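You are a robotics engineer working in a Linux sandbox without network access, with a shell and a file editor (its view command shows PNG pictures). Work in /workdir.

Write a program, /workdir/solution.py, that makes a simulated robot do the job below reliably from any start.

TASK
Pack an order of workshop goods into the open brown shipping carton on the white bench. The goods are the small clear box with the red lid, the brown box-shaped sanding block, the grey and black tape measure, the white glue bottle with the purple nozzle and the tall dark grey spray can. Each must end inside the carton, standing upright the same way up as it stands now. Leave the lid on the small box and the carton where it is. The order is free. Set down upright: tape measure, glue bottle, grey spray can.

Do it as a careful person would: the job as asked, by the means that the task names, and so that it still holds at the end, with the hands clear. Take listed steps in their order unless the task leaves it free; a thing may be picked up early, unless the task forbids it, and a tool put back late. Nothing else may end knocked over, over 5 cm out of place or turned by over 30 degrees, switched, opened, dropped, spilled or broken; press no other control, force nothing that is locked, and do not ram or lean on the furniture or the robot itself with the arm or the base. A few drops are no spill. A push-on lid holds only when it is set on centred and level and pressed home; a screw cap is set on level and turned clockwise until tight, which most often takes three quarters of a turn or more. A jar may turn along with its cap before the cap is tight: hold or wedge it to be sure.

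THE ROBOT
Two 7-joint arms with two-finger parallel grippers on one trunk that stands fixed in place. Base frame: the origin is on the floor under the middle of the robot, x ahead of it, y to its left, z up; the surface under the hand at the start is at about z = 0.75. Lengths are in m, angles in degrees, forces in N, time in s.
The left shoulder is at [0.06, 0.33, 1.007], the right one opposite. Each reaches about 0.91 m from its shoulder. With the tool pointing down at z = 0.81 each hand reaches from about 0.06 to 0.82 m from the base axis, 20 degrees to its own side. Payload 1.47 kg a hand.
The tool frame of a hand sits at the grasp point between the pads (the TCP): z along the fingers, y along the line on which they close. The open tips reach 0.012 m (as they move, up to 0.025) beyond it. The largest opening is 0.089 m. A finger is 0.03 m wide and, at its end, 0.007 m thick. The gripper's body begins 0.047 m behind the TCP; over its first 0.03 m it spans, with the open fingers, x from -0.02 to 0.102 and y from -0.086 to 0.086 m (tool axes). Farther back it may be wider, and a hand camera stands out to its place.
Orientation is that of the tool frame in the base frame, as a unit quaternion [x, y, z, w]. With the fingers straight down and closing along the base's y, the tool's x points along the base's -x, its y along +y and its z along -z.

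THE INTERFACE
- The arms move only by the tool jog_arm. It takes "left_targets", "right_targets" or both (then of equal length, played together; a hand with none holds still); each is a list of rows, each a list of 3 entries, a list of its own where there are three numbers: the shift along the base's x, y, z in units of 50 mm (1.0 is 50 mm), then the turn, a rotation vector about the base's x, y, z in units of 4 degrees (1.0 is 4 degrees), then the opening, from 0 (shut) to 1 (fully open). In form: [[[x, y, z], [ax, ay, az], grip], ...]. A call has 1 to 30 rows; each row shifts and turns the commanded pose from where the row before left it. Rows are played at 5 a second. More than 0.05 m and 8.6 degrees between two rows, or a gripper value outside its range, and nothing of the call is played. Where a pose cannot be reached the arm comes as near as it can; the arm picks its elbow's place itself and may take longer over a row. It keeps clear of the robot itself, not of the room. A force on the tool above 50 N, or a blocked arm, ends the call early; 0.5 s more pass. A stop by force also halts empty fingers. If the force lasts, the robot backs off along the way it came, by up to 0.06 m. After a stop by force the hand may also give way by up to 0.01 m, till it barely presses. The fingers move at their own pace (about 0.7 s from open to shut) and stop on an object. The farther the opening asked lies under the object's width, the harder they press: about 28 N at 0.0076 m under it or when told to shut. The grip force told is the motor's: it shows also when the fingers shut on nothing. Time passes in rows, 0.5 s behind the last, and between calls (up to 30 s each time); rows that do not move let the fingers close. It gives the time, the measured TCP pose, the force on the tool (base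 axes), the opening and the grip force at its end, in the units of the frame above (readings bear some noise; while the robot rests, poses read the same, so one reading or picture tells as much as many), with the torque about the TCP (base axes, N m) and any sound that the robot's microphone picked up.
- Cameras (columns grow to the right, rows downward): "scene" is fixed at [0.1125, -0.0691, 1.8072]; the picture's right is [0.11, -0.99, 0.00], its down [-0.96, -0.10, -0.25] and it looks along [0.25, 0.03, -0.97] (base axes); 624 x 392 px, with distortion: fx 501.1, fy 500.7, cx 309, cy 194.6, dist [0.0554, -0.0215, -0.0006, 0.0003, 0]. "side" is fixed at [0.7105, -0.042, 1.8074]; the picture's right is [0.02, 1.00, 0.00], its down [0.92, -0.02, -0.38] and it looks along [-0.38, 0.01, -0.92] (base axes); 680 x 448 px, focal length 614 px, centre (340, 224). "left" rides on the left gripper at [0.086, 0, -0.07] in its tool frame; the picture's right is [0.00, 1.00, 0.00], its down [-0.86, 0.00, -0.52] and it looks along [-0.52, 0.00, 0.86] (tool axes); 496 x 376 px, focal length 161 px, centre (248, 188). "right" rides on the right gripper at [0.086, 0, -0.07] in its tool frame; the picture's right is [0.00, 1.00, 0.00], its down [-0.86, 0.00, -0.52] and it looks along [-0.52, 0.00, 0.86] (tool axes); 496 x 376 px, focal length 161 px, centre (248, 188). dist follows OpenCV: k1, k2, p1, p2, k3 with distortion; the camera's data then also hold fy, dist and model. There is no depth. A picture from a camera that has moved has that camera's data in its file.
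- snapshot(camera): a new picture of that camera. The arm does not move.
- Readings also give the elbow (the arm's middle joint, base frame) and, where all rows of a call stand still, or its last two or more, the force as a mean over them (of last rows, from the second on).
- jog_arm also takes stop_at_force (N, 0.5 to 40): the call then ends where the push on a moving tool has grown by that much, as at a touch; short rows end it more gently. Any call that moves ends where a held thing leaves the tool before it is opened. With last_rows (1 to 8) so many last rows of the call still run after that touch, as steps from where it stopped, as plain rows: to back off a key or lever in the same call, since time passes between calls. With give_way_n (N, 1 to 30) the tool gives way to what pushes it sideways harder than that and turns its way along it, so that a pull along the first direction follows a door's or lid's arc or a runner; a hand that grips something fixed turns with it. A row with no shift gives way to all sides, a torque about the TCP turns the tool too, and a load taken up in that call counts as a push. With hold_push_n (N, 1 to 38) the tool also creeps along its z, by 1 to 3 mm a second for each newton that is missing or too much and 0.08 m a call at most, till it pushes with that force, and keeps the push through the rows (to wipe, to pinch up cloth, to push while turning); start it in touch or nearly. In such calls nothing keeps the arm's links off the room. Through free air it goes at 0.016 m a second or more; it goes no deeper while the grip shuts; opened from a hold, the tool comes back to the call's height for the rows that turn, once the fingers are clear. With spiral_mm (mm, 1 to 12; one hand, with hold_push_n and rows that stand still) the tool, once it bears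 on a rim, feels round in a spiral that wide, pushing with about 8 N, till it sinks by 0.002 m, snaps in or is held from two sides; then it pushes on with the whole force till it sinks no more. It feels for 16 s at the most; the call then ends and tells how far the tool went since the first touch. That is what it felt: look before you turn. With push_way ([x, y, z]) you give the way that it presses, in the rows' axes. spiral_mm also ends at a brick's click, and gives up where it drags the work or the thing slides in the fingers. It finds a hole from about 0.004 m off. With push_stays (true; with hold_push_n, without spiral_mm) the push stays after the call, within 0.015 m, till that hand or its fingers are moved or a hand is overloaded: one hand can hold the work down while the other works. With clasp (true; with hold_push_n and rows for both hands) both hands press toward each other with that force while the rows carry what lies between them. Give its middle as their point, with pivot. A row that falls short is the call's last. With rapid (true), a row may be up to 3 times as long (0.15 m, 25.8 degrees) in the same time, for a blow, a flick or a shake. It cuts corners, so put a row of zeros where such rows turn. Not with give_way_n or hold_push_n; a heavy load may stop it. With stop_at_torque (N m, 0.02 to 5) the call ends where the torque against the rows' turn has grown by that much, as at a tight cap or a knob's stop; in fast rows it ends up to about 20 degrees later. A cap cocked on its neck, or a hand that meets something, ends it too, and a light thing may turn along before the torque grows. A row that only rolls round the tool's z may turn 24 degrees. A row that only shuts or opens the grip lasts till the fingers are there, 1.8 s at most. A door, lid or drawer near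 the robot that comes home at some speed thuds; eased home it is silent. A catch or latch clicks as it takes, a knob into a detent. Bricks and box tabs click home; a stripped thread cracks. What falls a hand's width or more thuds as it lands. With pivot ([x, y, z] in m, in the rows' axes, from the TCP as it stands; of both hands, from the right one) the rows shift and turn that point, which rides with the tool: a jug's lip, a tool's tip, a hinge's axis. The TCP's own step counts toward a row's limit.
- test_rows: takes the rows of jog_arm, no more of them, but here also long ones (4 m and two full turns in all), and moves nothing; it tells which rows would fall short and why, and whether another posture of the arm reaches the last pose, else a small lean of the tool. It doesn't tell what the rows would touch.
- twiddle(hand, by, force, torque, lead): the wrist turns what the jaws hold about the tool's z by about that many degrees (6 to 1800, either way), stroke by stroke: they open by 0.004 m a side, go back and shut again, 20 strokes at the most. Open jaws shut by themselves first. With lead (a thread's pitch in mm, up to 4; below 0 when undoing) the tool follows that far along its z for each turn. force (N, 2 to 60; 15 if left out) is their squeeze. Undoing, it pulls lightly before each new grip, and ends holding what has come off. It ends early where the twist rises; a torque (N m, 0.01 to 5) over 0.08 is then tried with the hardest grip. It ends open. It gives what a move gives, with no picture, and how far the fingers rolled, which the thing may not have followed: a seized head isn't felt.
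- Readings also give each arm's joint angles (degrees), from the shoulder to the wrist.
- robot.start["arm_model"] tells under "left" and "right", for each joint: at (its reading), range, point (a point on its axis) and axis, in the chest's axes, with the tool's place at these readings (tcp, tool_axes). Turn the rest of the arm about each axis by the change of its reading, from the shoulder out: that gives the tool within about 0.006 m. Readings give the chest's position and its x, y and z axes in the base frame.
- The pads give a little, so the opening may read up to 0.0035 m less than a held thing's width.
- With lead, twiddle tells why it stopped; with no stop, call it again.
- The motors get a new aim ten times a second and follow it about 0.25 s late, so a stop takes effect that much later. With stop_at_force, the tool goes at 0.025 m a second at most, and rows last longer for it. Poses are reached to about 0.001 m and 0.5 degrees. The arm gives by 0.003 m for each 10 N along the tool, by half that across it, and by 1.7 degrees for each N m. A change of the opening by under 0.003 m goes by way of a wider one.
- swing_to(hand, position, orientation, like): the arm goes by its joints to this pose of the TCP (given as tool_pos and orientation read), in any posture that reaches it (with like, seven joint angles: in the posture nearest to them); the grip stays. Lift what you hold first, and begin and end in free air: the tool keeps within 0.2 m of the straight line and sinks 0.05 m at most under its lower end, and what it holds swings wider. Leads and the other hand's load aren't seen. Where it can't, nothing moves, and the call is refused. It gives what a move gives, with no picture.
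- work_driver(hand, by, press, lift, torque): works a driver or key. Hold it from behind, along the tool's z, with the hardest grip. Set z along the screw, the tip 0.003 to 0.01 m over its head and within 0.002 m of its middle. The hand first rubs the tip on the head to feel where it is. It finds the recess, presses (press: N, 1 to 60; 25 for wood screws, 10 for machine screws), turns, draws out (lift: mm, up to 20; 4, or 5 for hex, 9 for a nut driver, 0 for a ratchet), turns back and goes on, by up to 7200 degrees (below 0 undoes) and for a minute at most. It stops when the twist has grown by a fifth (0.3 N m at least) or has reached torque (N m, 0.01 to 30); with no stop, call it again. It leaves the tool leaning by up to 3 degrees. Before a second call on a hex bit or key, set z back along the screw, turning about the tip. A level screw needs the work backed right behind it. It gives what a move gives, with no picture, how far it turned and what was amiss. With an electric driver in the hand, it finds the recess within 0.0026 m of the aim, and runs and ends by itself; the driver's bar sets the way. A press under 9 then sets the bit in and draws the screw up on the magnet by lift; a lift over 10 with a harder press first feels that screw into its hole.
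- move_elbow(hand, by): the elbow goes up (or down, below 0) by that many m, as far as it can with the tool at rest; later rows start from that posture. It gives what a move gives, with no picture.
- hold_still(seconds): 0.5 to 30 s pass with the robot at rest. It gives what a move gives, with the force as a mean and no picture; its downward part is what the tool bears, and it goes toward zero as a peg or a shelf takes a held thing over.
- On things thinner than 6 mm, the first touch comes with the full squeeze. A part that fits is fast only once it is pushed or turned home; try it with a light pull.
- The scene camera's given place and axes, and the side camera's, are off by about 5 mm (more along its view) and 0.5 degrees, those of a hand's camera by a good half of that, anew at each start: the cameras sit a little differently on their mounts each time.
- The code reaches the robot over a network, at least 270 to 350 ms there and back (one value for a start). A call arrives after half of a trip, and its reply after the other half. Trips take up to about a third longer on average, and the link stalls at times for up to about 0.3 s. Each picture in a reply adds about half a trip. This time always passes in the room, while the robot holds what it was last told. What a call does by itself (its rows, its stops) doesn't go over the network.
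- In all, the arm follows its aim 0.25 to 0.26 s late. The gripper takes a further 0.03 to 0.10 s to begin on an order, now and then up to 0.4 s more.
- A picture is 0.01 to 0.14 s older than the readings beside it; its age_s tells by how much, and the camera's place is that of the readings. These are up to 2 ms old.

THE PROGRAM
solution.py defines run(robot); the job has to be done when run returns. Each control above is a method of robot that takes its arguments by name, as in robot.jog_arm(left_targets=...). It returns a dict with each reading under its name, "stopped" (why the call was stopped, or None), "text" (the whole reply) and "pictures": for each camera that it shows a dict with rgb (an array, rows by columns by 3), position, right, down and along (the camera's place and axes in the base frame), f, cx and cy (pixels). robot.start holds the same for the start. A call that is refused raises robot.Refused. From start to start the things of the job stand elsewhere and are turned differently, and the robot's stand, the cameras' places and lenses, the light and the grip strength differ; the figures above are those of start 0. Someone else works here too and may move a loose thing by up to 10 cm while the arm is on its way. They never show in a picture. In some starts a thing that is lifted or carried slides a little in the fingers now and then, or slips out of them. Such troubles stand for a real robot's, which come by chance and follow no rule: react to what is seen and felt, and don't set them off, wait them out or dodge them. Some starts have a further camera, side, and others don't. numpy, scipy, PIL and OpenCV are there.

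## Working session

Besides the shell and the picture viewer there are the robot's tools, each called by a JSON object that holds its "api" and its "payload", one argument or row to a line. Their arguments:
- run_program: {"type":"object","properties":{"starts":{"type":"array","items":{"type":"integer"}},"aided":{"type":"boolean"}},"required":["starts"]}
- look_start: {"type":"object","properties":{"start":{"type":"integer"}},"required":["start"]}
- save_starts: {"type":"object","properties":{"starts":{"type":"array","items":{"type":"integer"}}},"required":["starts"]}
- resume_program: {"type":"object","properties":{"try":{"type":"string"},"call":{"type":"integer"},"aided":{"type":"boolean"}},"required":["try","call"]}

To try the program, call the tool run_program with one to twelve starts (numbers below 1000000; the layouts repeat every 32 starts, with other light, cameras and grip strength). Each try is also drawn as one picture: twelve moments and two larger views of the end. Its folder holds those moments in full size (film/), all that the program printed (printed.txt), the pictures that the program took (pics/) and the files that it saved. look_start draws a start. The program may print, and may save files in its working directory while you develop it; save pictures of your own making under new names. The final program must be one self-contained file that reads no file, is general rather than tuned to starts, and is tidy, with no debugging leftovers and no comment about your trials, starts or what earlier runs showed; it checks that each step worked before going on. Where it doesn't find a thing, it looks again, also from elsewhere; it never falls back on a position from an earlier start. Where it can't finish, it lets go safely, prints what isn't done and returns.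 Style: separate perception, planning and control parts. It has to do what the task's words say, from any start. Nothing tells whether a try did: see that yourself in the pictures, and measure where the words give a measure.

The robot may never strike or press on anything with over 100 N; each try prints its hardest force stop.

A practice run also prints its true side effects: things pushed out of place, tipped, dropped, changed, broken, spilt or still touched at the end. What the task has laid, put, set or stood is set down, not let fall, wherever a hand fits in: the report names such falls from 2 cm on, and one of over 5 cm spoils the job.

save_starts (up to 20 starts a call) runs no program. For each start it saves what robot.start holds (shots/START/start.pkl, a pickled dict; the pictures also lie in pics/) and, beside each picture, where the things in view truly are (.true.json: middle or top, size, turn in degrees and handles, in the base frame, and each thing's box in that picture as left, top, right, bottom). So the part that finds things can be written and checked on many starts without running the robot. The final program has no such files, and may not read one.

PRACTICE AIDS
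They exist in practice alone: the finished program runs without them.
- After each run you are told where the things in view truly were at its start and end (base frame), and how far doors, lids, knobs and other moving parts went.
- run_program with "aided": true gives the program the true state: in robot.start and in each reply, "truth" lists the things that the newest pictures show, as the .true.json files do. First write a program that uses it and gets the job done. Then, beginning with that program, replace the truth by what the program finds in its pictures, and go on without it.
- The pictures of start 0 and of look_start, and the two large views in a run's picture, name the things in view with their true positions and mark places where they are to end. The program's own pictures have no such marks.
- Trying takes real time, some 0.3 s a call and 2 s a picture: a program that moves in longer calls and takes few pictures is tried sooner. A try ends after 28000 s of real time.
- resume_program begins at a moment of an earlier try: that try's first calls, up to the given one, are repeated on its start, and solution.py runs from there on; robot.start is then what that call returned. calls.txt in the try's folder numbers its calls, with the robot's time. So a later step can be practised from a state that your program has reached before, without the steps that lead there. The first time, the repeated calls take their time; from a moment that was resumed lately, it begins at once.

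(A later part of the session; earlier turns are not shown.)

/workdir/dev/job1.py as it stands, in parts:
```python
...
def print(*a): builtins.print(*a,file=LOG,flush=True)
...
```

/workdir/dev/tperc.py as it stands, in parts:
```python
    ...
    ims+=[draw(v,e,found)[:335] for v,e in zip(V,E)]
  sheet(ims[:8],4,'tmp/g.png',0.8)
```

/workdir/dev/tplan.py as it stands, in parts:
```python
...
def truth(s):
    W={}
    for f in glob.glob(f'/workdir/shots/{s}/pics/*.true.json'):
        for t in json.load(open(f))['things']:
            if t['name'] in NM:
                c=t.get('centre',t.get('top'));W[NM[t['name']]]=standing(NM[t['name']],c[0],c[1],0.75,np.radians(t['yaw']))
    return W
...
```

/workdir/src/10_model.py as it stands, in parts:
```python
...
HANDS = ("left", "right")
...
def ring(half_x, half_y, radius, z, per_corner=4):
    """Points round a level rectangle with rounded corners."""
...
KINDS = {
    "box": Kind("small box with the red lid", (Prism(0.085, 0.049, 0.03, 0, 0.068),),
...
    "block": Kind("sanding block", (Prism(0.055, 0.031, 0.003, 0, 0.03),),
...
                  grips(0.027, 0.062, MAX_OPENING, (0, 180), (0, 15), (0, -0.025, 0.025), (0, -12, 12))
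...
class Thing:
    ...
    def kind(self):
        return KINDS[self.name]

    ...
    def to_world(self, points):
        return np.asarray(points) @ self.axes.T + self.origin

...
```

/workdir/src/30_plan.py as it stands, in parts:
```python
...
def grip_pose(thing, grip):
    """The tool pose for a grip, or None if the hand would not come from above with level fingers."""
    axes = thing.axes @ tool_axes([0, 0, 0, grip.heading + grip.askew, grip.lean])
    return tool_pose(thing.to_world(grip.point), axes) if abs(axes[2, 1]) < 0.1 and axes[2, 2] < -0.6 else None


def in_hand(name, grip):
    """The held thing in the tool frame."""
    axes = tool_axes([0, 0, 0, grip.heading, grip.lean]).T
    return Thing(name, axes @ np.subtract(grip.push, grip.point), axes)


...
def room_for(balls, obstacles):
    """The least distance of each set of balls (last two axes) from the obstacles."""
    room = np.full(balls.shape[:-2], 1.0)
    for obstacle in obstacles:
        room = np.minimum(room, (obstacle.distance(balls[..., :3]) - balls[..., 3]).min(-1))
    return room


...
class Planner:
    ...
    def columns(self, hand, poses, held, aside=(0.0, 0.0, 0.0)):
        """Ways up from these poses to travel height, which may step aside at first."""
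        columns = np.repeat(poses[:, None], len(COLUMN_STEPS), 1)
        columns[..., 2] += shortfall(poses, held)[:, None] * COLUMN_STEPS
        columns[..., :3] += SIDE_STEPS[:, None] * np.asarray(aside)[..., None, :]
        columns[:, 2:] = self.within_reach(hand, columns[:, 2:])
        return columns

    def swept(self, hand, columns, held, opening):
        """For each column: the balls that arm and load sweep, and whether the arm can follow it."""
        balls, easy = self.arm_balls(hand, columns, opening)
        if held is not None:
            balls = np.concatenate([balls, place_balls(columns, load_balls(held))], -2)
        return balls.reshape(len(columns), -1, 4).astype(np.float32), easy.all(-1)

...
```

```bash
            choices.append((later, varied_grips(picks, 3) or plain))
        inside = [thing for thing in others(things, "carton", name, *waiting) if lies_in(carton, thing.origin)]
        plan = self.packing(hand, choices, carton, inside)
        return plan[0] if plan else None, len(choices) - len(plan)

    def bench_place(self, things, pick, places):
        """Where to stand a picked thing on the bench so that the packing hand takes it with ease."""
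        name, obstacles = pick.thing.name, others(things, pick.thing.name)
        free = np.minimum(room_for(np.c_[places + 0.02 * UP, 0 * places[:, 0]][:, None], obstacles), 0.14)
        liking = 0.15 * free - 0.02 * np.linalg.norm(places[:, :2] - [0.36, 0], axis=1)
        turns = np.radians(range(0, 360, 20))
        for place in places[np.argsort(-liking)[:12]]:
            spots = np.c_[np.tile(place, (len(turns), 1)), turns]
            moves = [move for move, _ in self.places(pick.hand, name, pick.grip, spots, obstacles)]
            moves.sort(key=lambda m: 0.002 * abs(wrap(m.loaded[0, 3] - pick.loaded[0, 3])) - m.merit)
            for move in moves[:6]:
                easy = self.route(pick.hand, pick.loaded[-1], move.loaded[-1], in_hand(name, pick.grip))[1]
                if move.room > 0.015 and easy and self.picks(self.packer(things["carton"]), move.thing, obstacles, 0.02):
                    return move
        return None

    def relay(self, things, name, places, need):
        """A pick by either hand and a place on the bench for it."""
        picks = [pick for hand in HANDS for pick in self.picks(hand, things[name], others(things, name), need)]
        for pick in sorted(picks, key=lambda move: -move.merit)[:8]:
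            put = self.bench_place(things, pick, places)
            if put:
                return pick, put
        return None

    def next_transfer(self, things, waiting, places):
        """The next pick and place: into the carton if possible, else upright onto a better place on the bench."""
        hand = self.packer(things["carton"])
        for need, may_not_fit in ((ENOUGH, 0), (LEAST, 0), (LEAST, len(waiting))):
            stuck = []
            for name in waiting:
                thing, rest = things[name], [other for other in waiting if other != name]
                picks = self.picks(hand, thing, others(things, name), need) if thing.upright else []
                if picks:
                    put, left_over = self.carton_place(things, name, varied_grips(picks, 4), rest)
                    if put and left_over <= may_not_fit and put.room >= need:
                        return next(pick for pick in picks if pick.grip is put.grip), put
                frees = any(self.picks(h, things[other], others(things, other, name), need)
                            for other in stuck for h in HANDS)
                awkward = not picks or picks[0].grip.cost > 0.002
                transfer = self.relay(things, name, places, need) if awkward or frees else None
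                if transfer:
                    return transfer
                if not picks:
                    stuck.append(name)
        return None
EOF
cat > src/50_job.py <<'EOF'


# ======================================================================================
# The job
# ======================================================================================

SIDE = {"left": 1, "right": -1}
PARK = {hand: np.array([0.3, 0.6 * side, BENCH_Z + 0.4, 0.0, 0.0]) for hand, side in SIDE.items()}
# Places (x, y on the hand's own side) above which each hand looks, in the first and in further surveys.
SURVEYS = ([(0.42, 0.3), (0.6, 0.05)], [(0.36, 0.08), (0.62, 0.3), (0.45, 0.5)], [(0.34, 0.3), (0.48, 0.15), (0.7, 0.1)])
MAX_TRANSFERS = 40


class Setback(Exception):
    """A step did not work out. If a thing may have gone anywhere, lost names it."""

    def __init__(self, message, lost=None):
        super().__init__(message)
        self.lost = lost


class Job:
    def __init__(self, robot):
        self.body, self.scene = Body(robot), Scene()
        self.planner = Planner({hand: ArmModel(robot.start, hand) for hand in HANDS})
        self.cameras = {}
        self.working = None  # the hand that is not parked

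    # ---- moving about and looking ----

    def unfold(self):
        """Raises both hands and parks them with the arms in the posture that the planner assumes."""
        for hand in HANDS:
            pose = self.body.pose(hand)
            pose[2] = max(pose[2], PARK[hand][2])
            self.body.follow(hand, [pose])
            self.straighten(hand)

    def straighten(self, hand):
        for raised in (0.0, 0.06, 0.12):
            pose = PARK[hand] + [0, 0, raised, 0, 0]
            if self.body.swing(hand, pose, self.planner.arms[hand].solve(pose)[0]):
                return

    def rise(self, hand, held=None):
        pose = self.body.pose(hand)
        if shortfall(pose, held) > 0.01:
            self.body.follow(hand, self.planner.columns(hand, pose[None], held)[0, 1:], CAREFUL)

    def travel(self, hand, goal, held=None):
        """Goes to a pose at travel height, after the other hand has made room; tells whether it got there."""
        if self.working not in (None, hand):
            self.park()
        self.working = hand
        self.rise(hand, held)
        poses = self.planner.route(hand, self.body.pose(hand), goal, held)[0]
        stopped = self.body.follow(hand, poses, FAST if held is None else CAREFUL)
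        if held is None and not stopped and not self.body.is_at(hand, goal, 0.02):
            self.straighten(hand)
            self.body.follow(hand, self.planner.route(hand, self.body.pose(hand), goal)[0])
        return self.body.is_at(hand, goal, 0.02)

    def park(self):
        if self.working:
            self.travel(self.working, PARK[self.working])
            self.working = None

    def view(self, hand, picture, held=None):
        view = View(picture, self.cameras[hand], self.body.width(hand), held)
        self.scene.remember(view)
        return view

    def look(self, hand, held=None):
        return self.view(hand, self.body.picture(hand), held)

    def look_over(self, hand, places):
        """Views from above these places; the first ones that a hand takes also calibrate its camera."""
        self.body.opening[hand] = MAX_OPENING
        pictures = []
        for place in places:
            self.travel(hand, self.planner.lookout(hand, place))
            pictures.append(self.body.picture(hand))
        if hand not in self.cameras:
            self.cameras[hand] = HandCamera(pictures)
        return [self.view(hand, picture) for picture in pictures]

    def look_into_carton(self):
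        carton = self.scene.carton
        places = carton.to_world([[0.075, 0.03, 0], [-0.075, -0.03, 0]])[:, :2]
        views = self.look_over(self.planner.packer(carton), places)
        if not self.scene.track_carton(views, 0.035):
            self.scene.find_carton(views)
        return views

    def survey(self):
        """Looks over the bench, from ever other places, until the carton and all goods are known."""
        views = []
        for places in SURVEYS:
            if all(name in self.scene.things for name in KINDS):
                return
            for hand in HANDS:
                views += self.look_over(hand, [(x, SIDE[hand] * y) for x, y in places])
            if "carton" in self.scene.things or self.scene.find_carton(views):
                inside = self.look_into_carton()
                for name in GOODS:
                    if name not in self.scene.things:
                        self.scene.find(name, views[-2 * len(places):] + inside)

    def search_after(self, hand, name):
        """Finds a thing that has got away, and checks on the others that it may have struck."""
        last = self.scene.things.pop(name).middle[:2]
        places = np.clip([last + [0.04, 0.1], last + [0.04, -0.1]], (0.36, -0.5), (0.7, 0.5))
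        self.scene.review(self.look_over(hand, places) + self.look_into_carton())
        self.survey()

    # ---- picking up ----

    def aim(self, pick, views):
        """The pick, corrected by the newest views of the thing."""
        scene, name = self.scene, pick.thing.name
        sighting = scene.nearby(name, views[-1:], RESTS[name])
        if not sighting.convincing:
            scene.ruled_out[name] += [pick.thing.middle[:2]] * (len(views) == 1)
            raise Setback(f"the {pick.thing.kind.label} is not where it was seen", lost=name)
        scene.things[name] = sighting.thing
        shift = shift_between(sighting.thing, pick.thing)
        if shift > (0.03 if len(views) == 1 else 0.015):
            raise Setback(f"the {pick.thing.kind.label} is at another place now")
        if len(views) > 1 and shift < 0.006:
            scene.things[name] = scene.refit(name, views).thing
        scene.watch([other for other in GOODS if other != name and other in scene.things], views[-1])
        corrected = self.planner.pick(pick.hand, scene.things[name], pick.grip, others(scene.things, name))
        if corrected is None or corrected.room < min(pick.room - 0.004, ENOUGH):
            raise Setback(f"this grip on the {pick.thing.kind.label} lacks room")
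        return corrected

    def reach_down(self, pick, poses):
        if self.body.feel(pick.hand, poses) or not self.body.is_at(pick.hand, poses[-1]):
            self.planner.mishaps.append(pick.empty[0])
            raise Setback(f"the hand was stopped on its way to the {pick.thing.kind.label}")

    def close_on(self, pick):
        """Goes down to the thing, looking on the way and once more at the end, and grips it."""
        body, hand, name, label = self.body, pick.hand, pick.thing.name, pick.thing.kind.label
        body.opening[hand] = pick.grip.opening
        if not self.travel(hand, pick.empty[-1]):
            self.planner.mishaps.append(pick.empty[0])
            raise Setback(f"the hand did not get above the {label}")
        views = [self.look(hand)]
        pick = self.aim(pick, views)
        try:
            self.reach_down(pick, pick.empty[:1:-1])
            pick = self.aim(pick, views + [self.look(hand)])
            self.reach_down(pick, pick.empty[2::-1])
            if self.scene.has_moved(name, self.look(hand)):
                raise Setback(f"the {label} is no longer between the fingers")
            body.set_opening(hand, 0)
            if abs(body.width(hand) - pick.grip.width) > 0.006:
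                self.planner.mishaps.append(pick.empty[0])
                body.set_opening(hand, pick.grip.opening)
                raise Setback(f"the fingers did not close squarely on the {label}")
        except Setback:
            self.back_up(hand, pick.empty)
            raise
        return pick

    def back_up(self, hand, column):
        """Goes up the rest of a column from where the hand is."""
        pose = self.body.pose(hand)
        above = column[column[:, 2] > pose[2] + 0.03]
        if len(above):
            self.body.follow(hand, np.vstack([pose + [0, 0, 0.02, 0, 0], above]), CAREFUL)

    def check_hold(self, hand, held, column=None):
        """Notices if the thing has slipped out, and then takes the empty hand up."""
        if not self.body.holds(hand):
            self.scene.things[held.name] = carried(held, self.body.pose(hand))
            if column is not None:
                self.back_up(hand, column)
            raise Setback(f"the {held.kind.label} slipped out of the fingers", lost=held.name)

    # ---- setting down ----

    def lower(self, put, held):
        """Lowers the held thing until it stands; tells whether it does so at the expected height."""
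        body, hand, rest = self.body, put.hand, put.loaded[0]
        stopped = body.feel(hand, np.vstack([put.loaded[:1:-1], rest + [0, 0, 0.022, 0, 0]]))
        self.check_hold(hand, held, put.loaded)
        if not stopped:
            stopped = body.feel(hand, [rest - [0, 0, 0.012, 0, 0]], CREEP)
            self.check_hold(hand, held, put.loaded)
        error = body.pose(hand) - rest
        return stopped and error[2] < 0.027 and np.hypot(*error[:2]) < 0.015

    def check_place(self, put, held, waiting):
        """Looks at the place from above, and chooses another if things have moved there."""
        scene, name = self.scene, put.thing.name
        view = self.look(put.hand, held)
        scene.track_carton([view], tolerance=0.012)
        scene.watch([other for other in GOODS if other != name and other in scene.things], view)
        balls = self.planner.swept(put.hand, put.loaded[None], held, release_opening(put.grip))[0]
        if room_for(balls, others(scene.things, name))[0] > LEAST:
            return put
        return self.other_place(put, waiting)

    def other_place(self, put, waiting):
        scene, name = self.scene, put.thing.name
        if lies_in(scene.carton, put.thing.origin):
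            return self.planner.carton_place(scene.things, name, [put.grip], waiting)[0]
        return self.planner.bench_place(scene.things, put, scene.bare_places())

    def set_down(self, pick, put, waiting):
        """Stands the held thing on its place or, failing that, back where it was; returns the way taken."""
        hand, held = pick.hand, in_hand(pick.thing.name, pick.grip)
        for _ in range(4):
            if put is None:
                break
            arrived = self.travel(hand, put.loaded[-1], held)
            self.check_hold(hand, held)
            if arrived:
                checked = self.check_place(put, held, waiting)
                if checked is not put:
                    put = checked
                    continue
                if self.lower(put, held):
                    return put
                self.back_up(hand, put.loaded)
                self.check_hold(hand, held)
            self.planner.mishaps.append(put.loaded[0])
            put = self.other_place(put, waiting)
        self.travel(hand, pick.loaded[-1], held)
        self.check_hold(hand, held)
        self.lower(pick, held)
        self.planner.mishaps.append(pick.loaded[0])
        return pick

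    def transfer(self, pick, put, waiting):
        body, scene, hand, name = self.body, self.scene, pick.hand, pick.thing.name
        pick, held = self.close_on(pick), in_hand(name, pick.grip)
        scene.ruled_out[name] = []
        body.follow(hand, pick.loaded[1:], CAREFUL)
        self.check_hold(hand, held, pick.loaded)
        put = self.set_down(pick, put, waiting)
        body.set_opening(hand, release_opening(pick.grip))
        self.back_up(hand, put.empty)
        scene.things[name] = put.thing
        sighting = scene.refit(name, [self.look(hand)])
        if not sighting.convincing or shift_between(sighting.thing, put.thing) > 0.025:
            raise Setback(f"the {put.thing.kind.label} is not seen standing where it was put", lost=name)
        scene.note(sighting.thing)

    # ---- the whole ----

    def waiting(self):
        return [name for name in GOODS if name in self.scene.things and not self.scene.packed(name)]

    def pack(self):
        scene, fresh_look = self.scene, True
        for _ in range(MAX_TRANSFERS):
            waiting = self.waiting()
            transfer = waiting and self.planner.next_transfer(scene.things, waiting, scene.bare_places())
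            if not transfer:
                if fresh_look:
                    return
                self.inspect(waiting)
                fresh_look = True
                continue
            pick, put = transfer
            fresh_look = False
            try:
                self.transfer(pick, put, [name for name in waiting if name != pick.thing.name])
            except Setback as setback:
                print(f"Looking again: {setback}.")
                if setback.lost:
                    self.search_after(pick.hand, setback.lost)

    def inspect(self, waiting):
        """Checks all that is in the carton, and finds anew what is not."""
        self.scene.review(self.look_into_carton())
        for name in waiting:
            self.scene.things.pop(name, None)
        self.survey()

    def run(self):
        self.unfold()
        self.survey()
        if "carton" in self.scene.things:
            self.pack()
        self.park()
        undone = [KINDS[name].label for name in GOODS if not self.scene.packed(name)]
        print(f"Not standing in the carton: {', '.join(undone)}." if undone else "All goods stand in the carton.")


def run(robot):
    Job(robot).run()
EOF
python3 - <<'EOF'
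s=open('/workdir/src/20_perception.py').read()
s=s.replace('''    def find(self, name, views):''','''    def has_moved(self, name, view):
        """Whether a view from the gripping pose shows the thing elsewhere than expected, or not at all."""
        here = self.in_place(name, [view])
        best = self.nearby(name, [view], [rest_of(here.thing)])
        elsewhere = best.quality > here.quality + 0.12 and shift_between(best.thing, here.thing) > 0.012
        return elsewhere or here.quality < 0.6 * CONVINCING[name]

    def find(self, name, views):''')
open('/workdir/src/20_perception.py','w').write(s)
EOF
cat > dev/tplan.py <<'EOF'
import pickle,json,glob,time,sys
for f in ('10_model','20_perception','30_plan'): exec(open(f'/workdir/src/{f}.py').read())
NM={'peg box':'box','sanding block':'block','tape measure':'tape','glue bottle':'glue','grey primer can':'can','carton':'carton','lid':'box'}
def truth(s):
    W={}
    for f in glob.glob(f'/workdir/shots/{s}/pics/*.true.json'):
        for t in json.load(open(f))['things']:
            if t['name'] in NM:
                c=t.get('centre',t.get('top'));W[NM[t['name']]]=standing(NM[t['name']],c[0],c[1],0.75,np.radians(t['yaw']))
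    return W
PL=grid((0.35,-0.32,.75),(0.55,0.36,.75),0.04)
def sim(P,W,limit=9):
    out=[]
    for i in range(limit):
        wait=[n for n in GOODS if not(W[n].upright and lies_in(W['carton'],W[n].origin))]
        if not wait: return out
        t=P.next_transfer(W,wait,PL)
        if not t: return out+['STUCK']
        pk,put=t;n=pk.thing.name
        r=room_for(P.swept(put.hand,put.loaded[None],in_hand(n,put.grip),release_opening(put.grip))[0],others(W,n))[0]
        ok=P.route(pk.hand,pk.loaded[-1],put.loaded[-1],in_hand(n,pk.grip))[1]
        out.append('%s%s%s(%.0f,%.0f,%d°)%s'%(n,'' if pk.hand=='right' else '/L','' if lies_in(W['carton'],put.thing.origin) else '>bench',pk.room*1000,r*1000,round(np.degrees(pk.grip.lean)),'' if ok else '!route'));W[n]=put.thing
    return out+['LOOP']
def planner(s): st=pickle.load(open(f'/workdir/shots/{s}/start.pkl','rb'));return Planner({h:ArmModel(st,h) for h in HANDS})
if __name__=='__main__':
  for s in sys.argv[1:]:
    t0=time.time();print(s,*sim(planner(s),truth(s)),'%.0fs'%(time.time()-t0),flush=True)
EOF
export OMP_NUM_THREADS=1; (python3 dev/tplan.py 0 1 3 4 5 6 7 8 9 10 11 12 13 15 16 > tmp/a.txt 2>&1 & python3 dev/tplan.py 17 18 19 20 21 22 23 24 25 26 27 28 29 30 31 46 > tmp/b.txt 2>&1; wait); cat tmp/a.txt tmp/b.txt
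```

```text
0 box(25,14,0°) block(25,10,0°) tape(20,10,30°) glue(25,21,0°) can(25,19,15°) 16s
1 box(25,11,0°) block(25,17,0°) tape(25,16,0°) glue(25,24,30°) can(25,15,15°) 13s
3 block(24,16,15°) tape(25,26,0°) box(25,12,0°) glue/L>bench(25,85,0°) glue(25,27,30°) can(25,20,0°) 29s
4 box(25,9,0°) block(25,18,0°) tape/L>bench(16,69,45°) tape(25,9,15°) glue/L>bench(25,86,0°) glue(25,17,30°) can(25,12,30°) 18s
5 box(25,14,0°) block(25,12,0°) tape(25,11,0°) glue(25,22,0°) can(25,22,30°) 17s
6 box(25,11,0°) block(25,17,0°) tape(25,11,0°) glue/L>bench(25,126,0°) glue(25,18,0°) can(25,20,0°) 19s
7 box(24,21,0°) block(25,10,0°) tape(25,10,30°) glue(25,20,30°) can(25,19,0°) 14s
8 block(18,16,15°) box(25,12,0°) tape(25,14,0°) glue(25,24,30°) can(25,16,30°) 20s
9 box(24,11,0°) block(24,17,0°) tape(25,11,0°) glue(25,20,0°) can(25,19,15°) 16s
10 box(25,11,0°) block(22,11,15°) tape(25,16,0°) glue(25,24,30°) can(25,19,0°) 17s
11 block(8,18,0°) box(25,11,0°) tape(25,10,30°) glue(25,23,30°) can(25,22,15°) 23s
12 box(25,21,0°) block(25,10,0°) tape(25,15,0°) glue(25,17,30°) can(25,19,0°) 15s
13 block(25,18,0°) tape(25,26,0°) glue(25,27,30°) can(25,19,30°) box(25,6,0°) 33s
15 block(11,25,15°) tape(20,24,15°) box(25,14,0°) glue(25,20,0°) can(25,20,0°) 29s
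16 box(25,11,0°) block(25,18,0°) tape(25,14,0°) glue(25,24,30°) can(25,19,30°) 12s
17 box(25,11,0°) block(25,18,0°) tape(25,14,0°) glue(25,24,30°) can(25,15,15°) 12s
18 box(25,14,0°) block(25,10,0°) tape(25,10,30°) glue(25,19,15°) can(25,23,30°) 11s
19 block/L>bench(14,63,15°) block(25,20,0°) tape(25,32,0°) box(25,13,0°) glue(25,20,15°) can(25,16,30°) 36s
20 box(25,11,0°) block(25,16,15°) glue(25,28,30°) tape(25,15,-30°) can(25,15,30°) 15s
21 box(25,14,0°) tape(25,14,0°) glue(25,19,0°) can(25,18,30°) STUCK 17s
22 box(25,11,0°) block(17,15,0°) tape(25,16,0°) glue(25,16,15°) can(25,19,30°) 12s
23 box(25,22,0°) block(25,12,0°) tape(22,12,0°) glue(25,16,30°) can(25,18,0°) 13s
24 box(25,9,0°) block(25,12,0°) glue(25,17,30°) can(25,19,15°) STUCK 16s
25 box(24,11,0°) tape(25,16,0°) glue(25,17,30°) can(25,13,15°) STUCK 17s
26 block(8,25,30°) box(25,9,0°) tape(23,10,30°) glue(25,23,15°) can(25,19,0°) 25s
27 box(25,14,0°) block(25,10,0°) tape(25,14,0°) glue(25,17,30°) can(25,20,15°) 14s
28 box(25,21,0°) glue(25,17,30°) block(25,5,15°) can(25,12,15°) tape(25,8,0°) 40s
29 block(25,21,30°) box(25,12,0°) tape(25,14,0°) glue(25,24,30°) can(25,19,0°) 22s
30 box(25,11,0°) block(25,18,0°) tape(25,14,0°) glue(25,20,15°) can(25,19,30°) 17s
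31 block(25,12,30°) box(25,11,0°) tape(22,12,0°) glue(25,23,30°) can(25,16,30°) 19s
46 box(25,9,0°) block(25,9,0°) tape(25,12,0°) glue(25,19,15°) can(25,23,15°) 16s
```

```bash
cd /workdir; cat > tmp/t.py <<'EOF'
import sys;sys.argv=sys.argv[:1];__name__='x';exec(open('/workdir/dev/tplan.py').read())
ims=[]
for s,n in((21,'block'),(24,'tape'),(25,'block'),(4,'tape'),(19,'block'),(15,'block')):
    W=truth(s);P=planner(s);im=np.full((420,420,3),255,np.uint8);c=W[n].origin
    px=lambda p:np.c_[210-(p[:,1]-c[1])*1000,210-(p[:,0]-c[0])*1000].astype(np.int32)
    for k,t in W.items():
        so=t.kind.solids[0]
        for g in((0,.007,.027) if k=='carton' else(0,)): cv2.polylines(im,[px(t.to_world(ring(so.half_x+g,so.half_y+g,so.radius,0)))],True,(0,0,255) if k==n else (0,0,0))
    cv2.putText(im,f'{s} {n} {c[:2]}',(5,15),0,.5,(0,0,0));ims.append(im)
    for h in HANDS:
        best=[]
        for g in KINDS[n].grips:
            pose=grip_pose(W[n],g);col=P.columns(h,pose[None],in_hand(n,g));b,e=P.swept(h,col,None,g.opening)
            best.append((round(room_for(b,[W['carton']])[0]*1000),bool(e[0]),round(np.degrees(g.heading)),round(np.degrees(g.lean)),g.point[0],round(np.degrees(g.askew))))
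        print(s,h,sorted(best)[::-1][:3],[b for b in sorted(best)[::-1] if b[1]][:2])
cv2.imwrite('tmp/g.png',np.vstack([np.hstack(ims[:3]),np.hstack(ims[3:])]))
EOF
python3 tmp/t.py
```

```text
21 left [(-10, True, 0, 15, -0.025, -12), (-12, True, 0, 45, -0.035, 0), (-14, True, 180, -30, -0.035, 0)] [(-10, True, 0, 15, -0.025, -12), (-12, True, 0, 45, -0.035, 0)]
21 right [(-10, False, 0, 15, -0.025, -12), (-12, False, 0, 45, -0.035, 0), (-14, True, 180, -30, -0.035, 0)] [(-14, True, 180, -30, -0.035, 0), (-14, True, 0, 30, -0.035, 0)]
24 left [(-15, True, 180, 30, 0.015, -20), (-16, True, 180, 30, 0, -20), (-17, True, 180, 30, -0.015, -20)] [(-15, True, 180, 30, 0.015, -20), (-16, True, 180, 30, 0, -20)]
24 right [(-15, False, 180, 30, 0.015, -20), (-16, False, 180, 30, 0, -20), (-17, True, 0, 45, 0.015, 0)] [(-17, True, 0, 45, 0.015, 0), (-17, True, 0, 45, 0, 0)]
25 left [(-7, True, 0, 15, -0.025, -12), (-11, True, 180, -30, -0.035, 0), (-11, True, 0, 45, -0.035, 0)] [(-7, True, 0, 15, -0.025, -12), (-11, True, 180, -30, -0.035, 0)]
25 right [(-7, False, 0, 15, -0.025, -12), (-11, True, 180, -30, -0.035, 0), (-11, True, 0, 45, -0.035, 0)] [(-11, True, 180, -30, -0.035, 0), (-11, True, 0, 45, -0.035, 0)]
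4 left [(16, True, 180, 45, 0.015, 0), (13, True, 180, 30, 0.015, 20), (12, True, 180, 30, 0.015, 0)] [(16, True, 180, 45, 0.015, 0), (13, True, 180, 30, 0.015, 20)]
4 right [(3, True, 0, 0, 0.015, 20), (-5, True, 0, 0, 0.015, 0), (-6, True, 0, 0, 0, 20)] [(3, True, 0, 0, 0.015, 20), (-5, True, 0, 0, 0.015, 0)]
19 left [(106, False, 180, 45, 0.035, 0), (105, False, 0, -30, 0.035, 0), (82, False, 180, 30, 0.035, 0)] [(71, True, 0, -30, 0, 0), (67, True, 0, 0, 0.025, 0)]
19 right [(106, False, 180, 45, 0.035, 0), (105, False, 0, -30, 0.035, 0), (82, False, 180, 30, 0.035, 0)] [(66, True, 0, 0, 0.025, -12), (42, True, 0, 0, 0, -12)]
15 left [(95, False, 0, 45, -0.035, 0), (94, False, 180, -30, -0.035, 0), (81, False, 0, 30, -0.035, 0)] [(63, True, 180, 0, -0.025, 12), (63, True, 180, 0, -0.025, -12)]
15 right [(95, True, 0, 45, -0.035, 0), (94, True, 180, -30, -0.035, 0), (81, True, 0, 30, -0.035, 0)] [(95, True, 0, 45, -0.035, 0), (94, True, 180, -30, -0.035, 0)]
```

View /workdir/tmp/g.png

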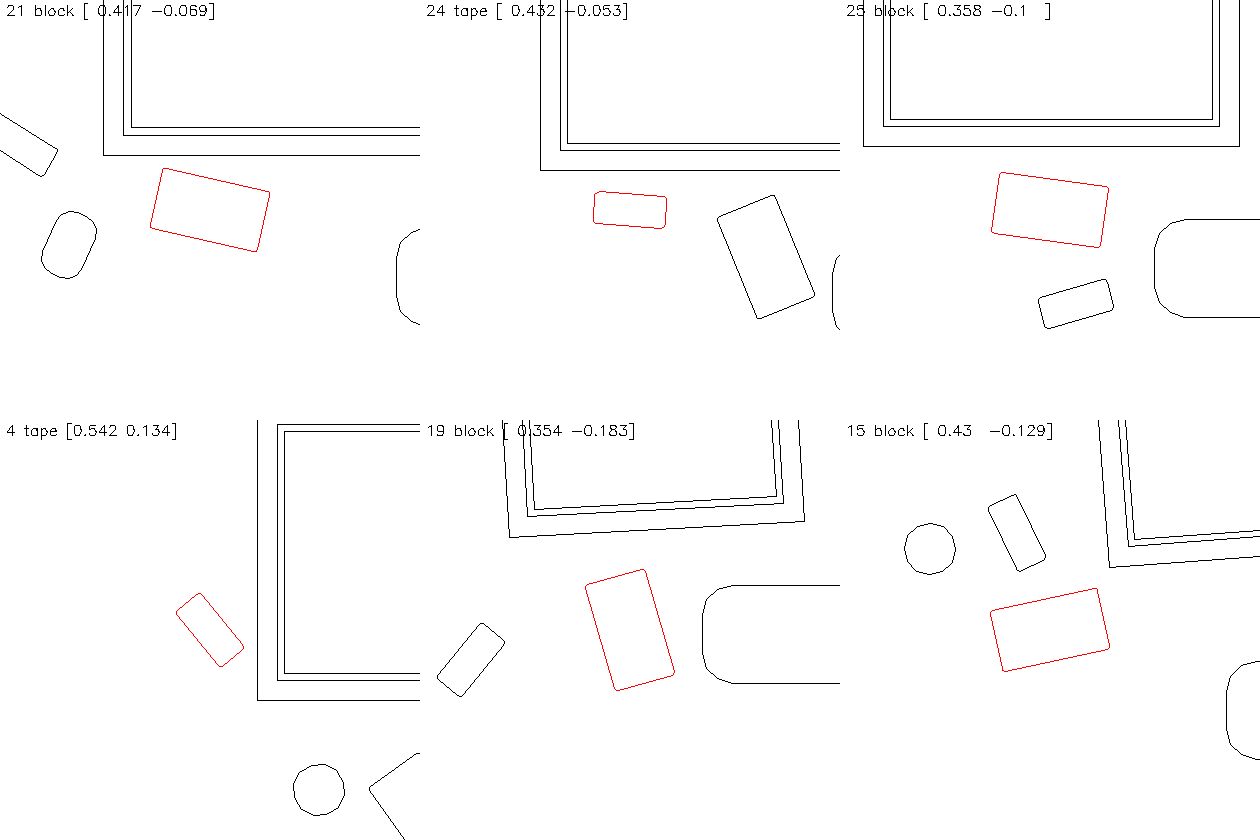

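```bash
cd /workdir && ls && wc -l src/* dev/* && cat src/10_model.py
```

```text
dev
mont.py
pics
runs
shots
solution.py
src
start0
tab.py
tmp
   306 src/10_model.py
   499 src/20_perception.py
   330 src/30_plan.py
    81 src/40_control.py
   295 src/50_job.py
    16 dev/cam.py
    58 dev/colstat.py
     9 dev/data.py
    19 dev/e1.py
    13 dev/e2.py
    27 dev/e3.py
    32 dev/e4.py
    19 dev/e5.py
    34 dev/e6.py
    26 dev/e7.py
    17 dev/e8.py
     8 dev/grid.py
    89 dev/job1.py
    23 dev/tat.py
    14 dev/tbias.py
    22 dev/tloc.py
    38 dev/tperc.py
    27 dev/tplan.py
    29 dev/tshape.py
    83 dev/xlib.py
  2114 total
"""Pack five workshop goods upright into the open carton.

Parts: models (things and robot), perception (shapes fitted to pictures), planning (grips, places
and paths with clearance), control (guarded motions) and the job that ties them together.
Lengths are in m and angles in radians, all in the robot's base frame.
"""
from dataclasses import dataclass, replace

import cv2
import numpy as np
from scipy.spatial.transform import Rotation

# ======================================================================================
# Models
# ======================================================================================

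BENCH_Z = 0.75
HANDS = ("left", "right")
MAX_OPENING = 0.089
UP = np.array([0.0, 0.0, 1.0])


def rot_z(angle):
    c, s = np.cos(angle), np.sin(angle)
    o = np.zeros_like(c)
    return np.stack([np.stack([c, -s, o], -1), np.stack([s, c, o], -1), np.stack([o, o, o + 1], -1)], -2)


def rot_y(angle):
    c, s = np.cos(angle), np.sin(angle)
    o = np.zeros_like(c)
    return np.stack([np.stack([c, o, s], -1), np.stack([o, o + 1, o], -1), np.stack([-s, o, c], -1)], -2)


def unit(v):
    return v / np.maximum(np.linalg.norm(v, axis=-1, keepdims=True), 1e-9)


def dot(a, b):
    return (a * b).sum(-1)


def wrap(angle, period=2 * np.pi):
    return (angle + period / 2) % period - period / 2


def ring(half_x, half_y, radius, z, per_corner=4):
    """Points round a level rectangle with rounded corners."""
    points = []
    for k, (sx, sy) in enumerate([(1, 1), (-1, 1), (-1, -1), (1, -1)]):
        for a in np.linspace(k * np.pi / 2, (k + 1) * np.pi / 2, per_corner):
            points.append([sx * (half_x - radius) + radius * np.cos(a),
                           sy * (half_y - radius) + radius * np.sin(a), z])
    return np.array(points)


@dataclass(frozen=True)
class Prism:
    """An upright prism with rounded edges in a thing's own frame (origin: the middle of its foot)."""
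    half_x: float
    half_y: float
    radius: float
    bottom: float
    top: float

    def side_distance(self, p):
        qx = np.abs(p[..., 0]) - (self.half_x - self.radius)
        qy = np.abs(p[..., 1]) - (self.half_y - self.radius)
        return np.hypot(np.maximum(qx, 0), np.maximum(qy, 0)) + np.minimum(np.maximum(qx, qy), 0) - self.radius

    def capped(self, side, p):
        cap = np.maximum(p[..., 2] - self.top, self.bottom - p[..., 2])
        return np.hypot(np.maximum(side, 0), np.maximum(cap, 0)) + np.minimum(np.maximum(side, cap), 0)

    def distance(self, p):
        return self.capped(self.side_distance(p), p)

    def balls(self, size=0.008):
        """Balls (x, y, z, radius) that line the prism's sides."""
        size = min(size, self.half_y, (self.top - self.bottom) / 2)
        levels = np.linspace(self.bottom + size, self.top - size, int((self.top - self.bottom) / 0.05) + 2)
        outline = ring(self.half_x - size, self.half_y - size, max(self.radius - size, 0), 0, 3)
        outline = np.unique(np.vstack([outline, (outline + np.roll(outline, 1, 0))[::3] / 2]).round(4), axis=0)
        return np.array([[x, y, z, size] for z in levels for x, y, _ in outline])


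class CartonWalls(Prism):
    """The walls round a carton's inside; the flaps hang down outside and flare."""

    def distance(self, p):
        inside = self.side_distance(p)
        flare = np.clip(0.007 + 0.17 * (self.top - p[..., 2]), 0.007, 0.027)
        flaps = replace(self, bottom=self.top - 0.125).capped(np.maximum(-inside, inside - flare), p)
        return np.minimum(self.capped(np.maximum(-inside, inside - 0.007), p), flaps)


@dataclass(frozen=True)
class Grip:
    """How the hand holds a thing, in that thing's own frame."""
    point: tuple       # the TCP
    heading: float     # where the tool's x (the camera's side) points, seen from above
    lean: float        # how far the fingers lean from straight down toward that heading
    width: float       # what lies between the pads
    opening: float     # the opening on the way there
    push: tuple = (0.0, 0.0, 0.0)  # how far the closing fingers shift the thing
    askew: float = 0.0             # how far they turn it
    cost: float = 0.0              # how much clearance a plainer grip is worth


@dataclass(frozen=True, eq=False)
class Kind:
    label: str
    solids: tuple        # what it fills
    parts: tuple = ()    # what it looks like: (colour, corners of a convex piece)
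    grips: tuple = ()    # for when it stands upright
    falls: tuple = ()    # the turns (degrees about its x and y) after which it can lie
    righting: tuple = () # grips for when it lies
    symmetry: float = np.pi  # the turn after which it looks the same when upright

    @property
    def height(self):
        return max(s.top for s in self.solids)

    def balls(self):
        return np.vstack([s.balls() for s in self.solids])


def loft(*rings):
    return np.vstack([ring(*r, per_corner=6) for r in rings])


def grips(z, width, opening, headings, leans, shifts=(0,), skews=(0,)):
    return tuple(Grip((shift, 0.0, z), np.radians(heading), np.radians(lean), width, opening, askew=np.radians(skew),
                      cost=0.00005 * abs(lean) + 0.25 * abs(shift) + 0.0004 * abs(skew))
                 for skew in skews for shift in shifts for lean in leans for heading in headings)


def righting_grips(z, width, opening, leans, stand_off, cost=0.0):
    """Grips from the side with fingers that close along the thing's x, stand_off short of its middle."""
    return tuple(Grip((0.0, -side * way * stand_off, z), side * np.pi / 2, way * np.radians(lean), width, opening,
                      cost=cost + 0.0001 * abs(lean - 55)) for side in (1, -1) for way in (1, -1) for lean in leans)


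# The box's lid is wider than the hand opens, so it is held by the latch tab at one of its ends:
# the closing fingers slide along the lid's corners until they lie on the tab's two edges.
TAB_GRIPS = tuple(Grip((end * 0.088, 0.0, 0.06), heading, 0.0, 0.05, MAX_OPENING, (-end * 0.005, 0.0, 0.0))
                  for end in (1, -1) for heading in (0.0, np.pi))
TAPE_CASE = np.array(
    [[0.034 * np.cos(a), y, 0.032 + 0.034 * np.sin(a)] for a in np.linspace(0, np.pi, 11) for y in (-0.013, 0.013)]
    + [[0.025 * np.cos(a), y, 0.036 + 0.025 * np.sin(a)] for a in np.arange(8) * np.pi / 4 for y in (-0.017, 0.017)]
    + [[x, y, 0.001] for x in (-0.034, 0.034) for y in (-0.014, 0.014)])
ALL_ROUND = range(0, 360, 15)
EITHER_FACE = ((90, 0), (-90, 0))

KINDS = {
    "box": Kind("small box with the red lid", (Prism(0.085, 0.049, 0.03, 0, 0.068),),
                (("red", loft((0.085, 0.049, 0.03, 0.052), (0.0845, 0.0485, 0.03, 0.067), (0.085, 0.02, 0.002, 0.045))),), TAB_GRIPS),
    "block": Kind("sanding block", (Prism(0.055, 0.031, 0.003, 0, 0.03),),
                  (("cork", loft((0.0535, 0.03, 0.001, 0.002), (0.053, 0.0295, 0.001, 0.028))),),
                  grips(0.027, 0.062, MAX_OPENING, (0, 180), (0, 15), (0, -0.025, 0.025), (0, -12, 12))
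                  + grips(0.029, 0.062, MAX_OPENING, (0, 180), (-30, 30, 45), (0, -0.035, 0.035))),
    "tape": Kind("tape measure", (Prism(0.036, 0.016, 0.004, 0, 0.067),), (("black", TAPE_CASE),),
                 grips(0.048, 0.032, 0.06, (0, 180), (0, 15, 30), (0, -0.015, 0.015), (0, -20, 20))
                 + grips(0.045, 0.032, 0.06, (0, 180), (-30, 45), (0, -0.015, 0.015)),
                 EITHER_FACE[:1], righting_grips(0.036, 0.071, MAX_OPENING, (45, 55, 65), 0.012)),
    "glue": Kind("glue bottle", (Prism(0.033, 0.021, 0.016, 0, 0.118), Prism(0.015, 0.015, 0.015, 0.118, 0.175)),
                 (("white", loft((0.033, 0.021, 0.018, 0), (0.033, 0.021, 0.018, 0.093), (0.011, 0.011, 0.011, 0.134))),
                  ("purple", loft((0.0145, 0.0145, 0.0145, 0.134), (0.0145, 0.0145, 0.0145, 0.149))),
                  ("purple", loft((0.007, 0.007, 0.007, 0.149), (0.004, 0.004, 0.004, 0.175)))),
                 grips(0.155, 0.03, 0.064, ALL_ROUND, (0, 15, 30)),
                 EITHER_FACE[:1], righting_grips(0.08, 0.065, MAX_OPENING, (60, 70, 80, 90), 0.008)),
    "can": Kind("spray can", (Prism(0.026, 0.026, 0.026, 0, 0.215),),
                (("green", loft((0.025, 0.025, 0.025, 0.001), (0.025, 0.025, 0.025, 0.172))),
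                 ("green", loft((0.0215, 0.0215, 0.0215, 0.172), (0.0215, 0.0215, 0.0215, 0.213)))),
                grips(0.182, 0.052, 0.085, ALL_ROUND, (0, 15, 30)),
                EITHER_FACE[:1], righting_grips(0.125, 0.052, 0.085, (60, 70, 80, 90), 0.004), symmetry=0.0),
    "carton": Kind("carton", (CartonWalls(0.161, 0.121, 0.0, 0, 0.22),)),
}
GOODS = ("box", "block", "tape", "glue", "can")  # low things first: the hand then passes over them
CARTON_FLOOR = 0.006


@dataclass(frozen=True, eq=False)
class Thing:
    """A thing at a place: the origin and the axes of its own frame."""
    name: str
    origin: np.ndarray
    axes: np.ndarray

    @property
    def kind(self):
        return KINDS[self.name]

    @property
    def yaw(self):
        return np.arctan2(self.axes[1, 0], self.axes[0, 0])

    @property
    def middle(self):
        return self.to_world(UP * self.kind.height / 2)

    @property
    def upright(self):
        return self.axes[2, 2] > 0.97

    def to_world(self, points):
        return np.asarray(points) @ self.axes.T + self.origin

    def to_own(self, points):
        return (points - self.origin) @ self.axes

    def distance(self, points):
        own = self.to_own(points)
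        return np.min([s.distance(own) for s in self.kind.solids], axis=0)


def standing(name, x, y, z, yaw):
    return Thing(name, np.array([x, y, z], float), rot_z(yaw))


def lies_in(carton, points):
    return carton.kind.solids[0].side_distance(carton.to_own(points)) < 0


# A tool pose is an array (x, y, z, heading, lean): the fingers always close on a level line.

def tool_axes(poses):
    poses = np.asarray(poses)
    return rot_z(poses[..., 3]) @ rot_y(-poses[..., 4]) @ np.diag([1.0, -1.0, -1.0])


def tool_pose(position, axes):
    heading = np.arctan2(axes[0, 1], -axes[1, 1])
    return np.r_[position, heading, np.arctan2(axes[2, 0], axes[:, 0] @ rot_z(heading)[:, 0])]


def finger_reach(opening):
    """How far the fingertips stand beyond the TCP; they swing on an arc."""
    return np.sqrt(0.055 ** 2 - (opening / 2 - 0.009) ** 2) - 0.03


def hand_balls(opening):
    """Balls (x, y, z, radius) that cover the gripper and its camera, in the tool frame."""
    tip, half = finger_reach(opening), opening / 2
    balls = [[0.091, 0, -0.083, 0.022], [0.062, 0, -0.107, 0.01], [0, 0, -0.07, 0.027],
             [0, 0, -0.17, 0.04], [0, 0, -0.21, 0.04], [0, 0, -0.25, 0.04]]
    balls += [[-0.046 * np.cos(a), 0.046 * np.sin(a), z, 0.014]
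              for a in np.radians([-60, -30, 0, 30, 60]) for z in (-0.094, -0.125, -0.16)]
    for s in (1, -1):
        knuckle = np.array([0, s * (half + 0.006), tip - 0.047, 0.013])
        joint = np.array([0, s * (0.04 + 0.38 * opening), tip - 0.076, 0.013])
        balls += [knuckle, (knuckle + joint) / 2, joint, [0, s * 0.026, -0.07, 0.027], [0, s * 0.02, -0.1, 0.033],
                  [0, s * 0.012, -0.135, 0.038], [0, s * 0.047, -0.163, 0.012]]
        for x in (-1, 1):
            balls += [[x * 0.011, s * (half + 0.004), tip - 0.004, 0.004],
                      [x * 0.009, s * (half + 0.006), tip - 0.022, 0.006], [x * 0.017, s * 0.043, -0.055, 0.009]]
    return np.array(balls)


class ArmModel:
    """Kinematics of one arm with its elbow upright over the line from shoulder to wrist."""

    def __init__(self, start, hand):
        model = start["arm_model"][hand]
        chest_axes, chest = np.array(start["chest axes"]), np.array(start["chest position"])
        self.points = np.array(model["point"] + [model["tcp"]]) @ chest_axes + chest
        self.joint_axes = unit(np.array(model["axis"]) @ chest_axes)
        self.read_at = np.radians(model["at"])
        self.limits = np.radians(model["range"])
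        self.sign = np.sign(self.joint_axes[0, 2])
        straight = self.joint_points(np.zeros(7))
        self.shoulder = straight[1]
        self.upper, self.fore, self.hand = np.diff(straight[[1, 3, 5, 7]], axis=0)[:, [0, 2]]
        self.span = np.hypot(*self.upper) + np.hypot(*self.fore)

    def joint_points(self, joints):
        """A point on each joint's axis, and the TCP."""
        points, axes = self.points.copy(), self.joint_axes.copy()
        for i, turn in enumerate(joints - self.read_at):
            rotation = Rotation.from_rotvec(axes[i] * turn)
            points[i:] = rotation.apply(points[i:] - points[i]) + points[i]
            axes[i:] = rotation.apply(axes[i:])
        return points

    def solve(self, poses):
        """For tool poses: the joint angles, the wrist's place and the forearm's direction."""
        axes = tool_axes(poses)
        x, z = axes[..., 0], axes[..., 2]
        behind = poses[..., :3] - self.hand[1] * z - self.shoulder
        a, b = np.hypot(*self.upper), np.hypot(*self.fore)
        forearm = unit(behind * [1, 1, 0])
        for _ in range(5):
            outward = unit(forearm - dot(forearm, z)[..., None] * z)
            wrist = behind + self.hand[0] * outward
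            reach = np.clip(np.linalg.norm(wrist, axis=-1), 0.1, self.span - 1e-6)
            azimuth = np.arctan2(wrist[..., 1], wrist[..., 0])
            slope = np.arctan2(np.hypot(wrist[..., 0], wrist[..., 1]), wrist[..., 2])
            pitch = slope - np.arccos((a * a + reach ** 2 - b * b) / (2 * a * reach)) - np.arctan2(*self.upper)
            fore_pitch = slope + np.arccos((b * b + reach ** 2 - a * a) / (2 * b * reach)) - np.arctan2(*self.fore)
            frame = rot_z(azimuth) @ rot_y(fore_pitch)
            forearm = frame[..., 2]
        joints = np.stack([self.sign * azimuth, pitch, 0 * pitch, fore_pitch - pitch,
                           self.sign * np.arctan2(dot(z, frame[..., 1]), dot(z, frame[..., 0])),
                           np.arccos(np.clip(dot(z, forearm), -1, 1)),
                           self.sign * np.arctan2(dot(x, np.cross(z, outward)), dot(x, outward))], -1)
        return joints, wrist + self.shoulder, forearm
```

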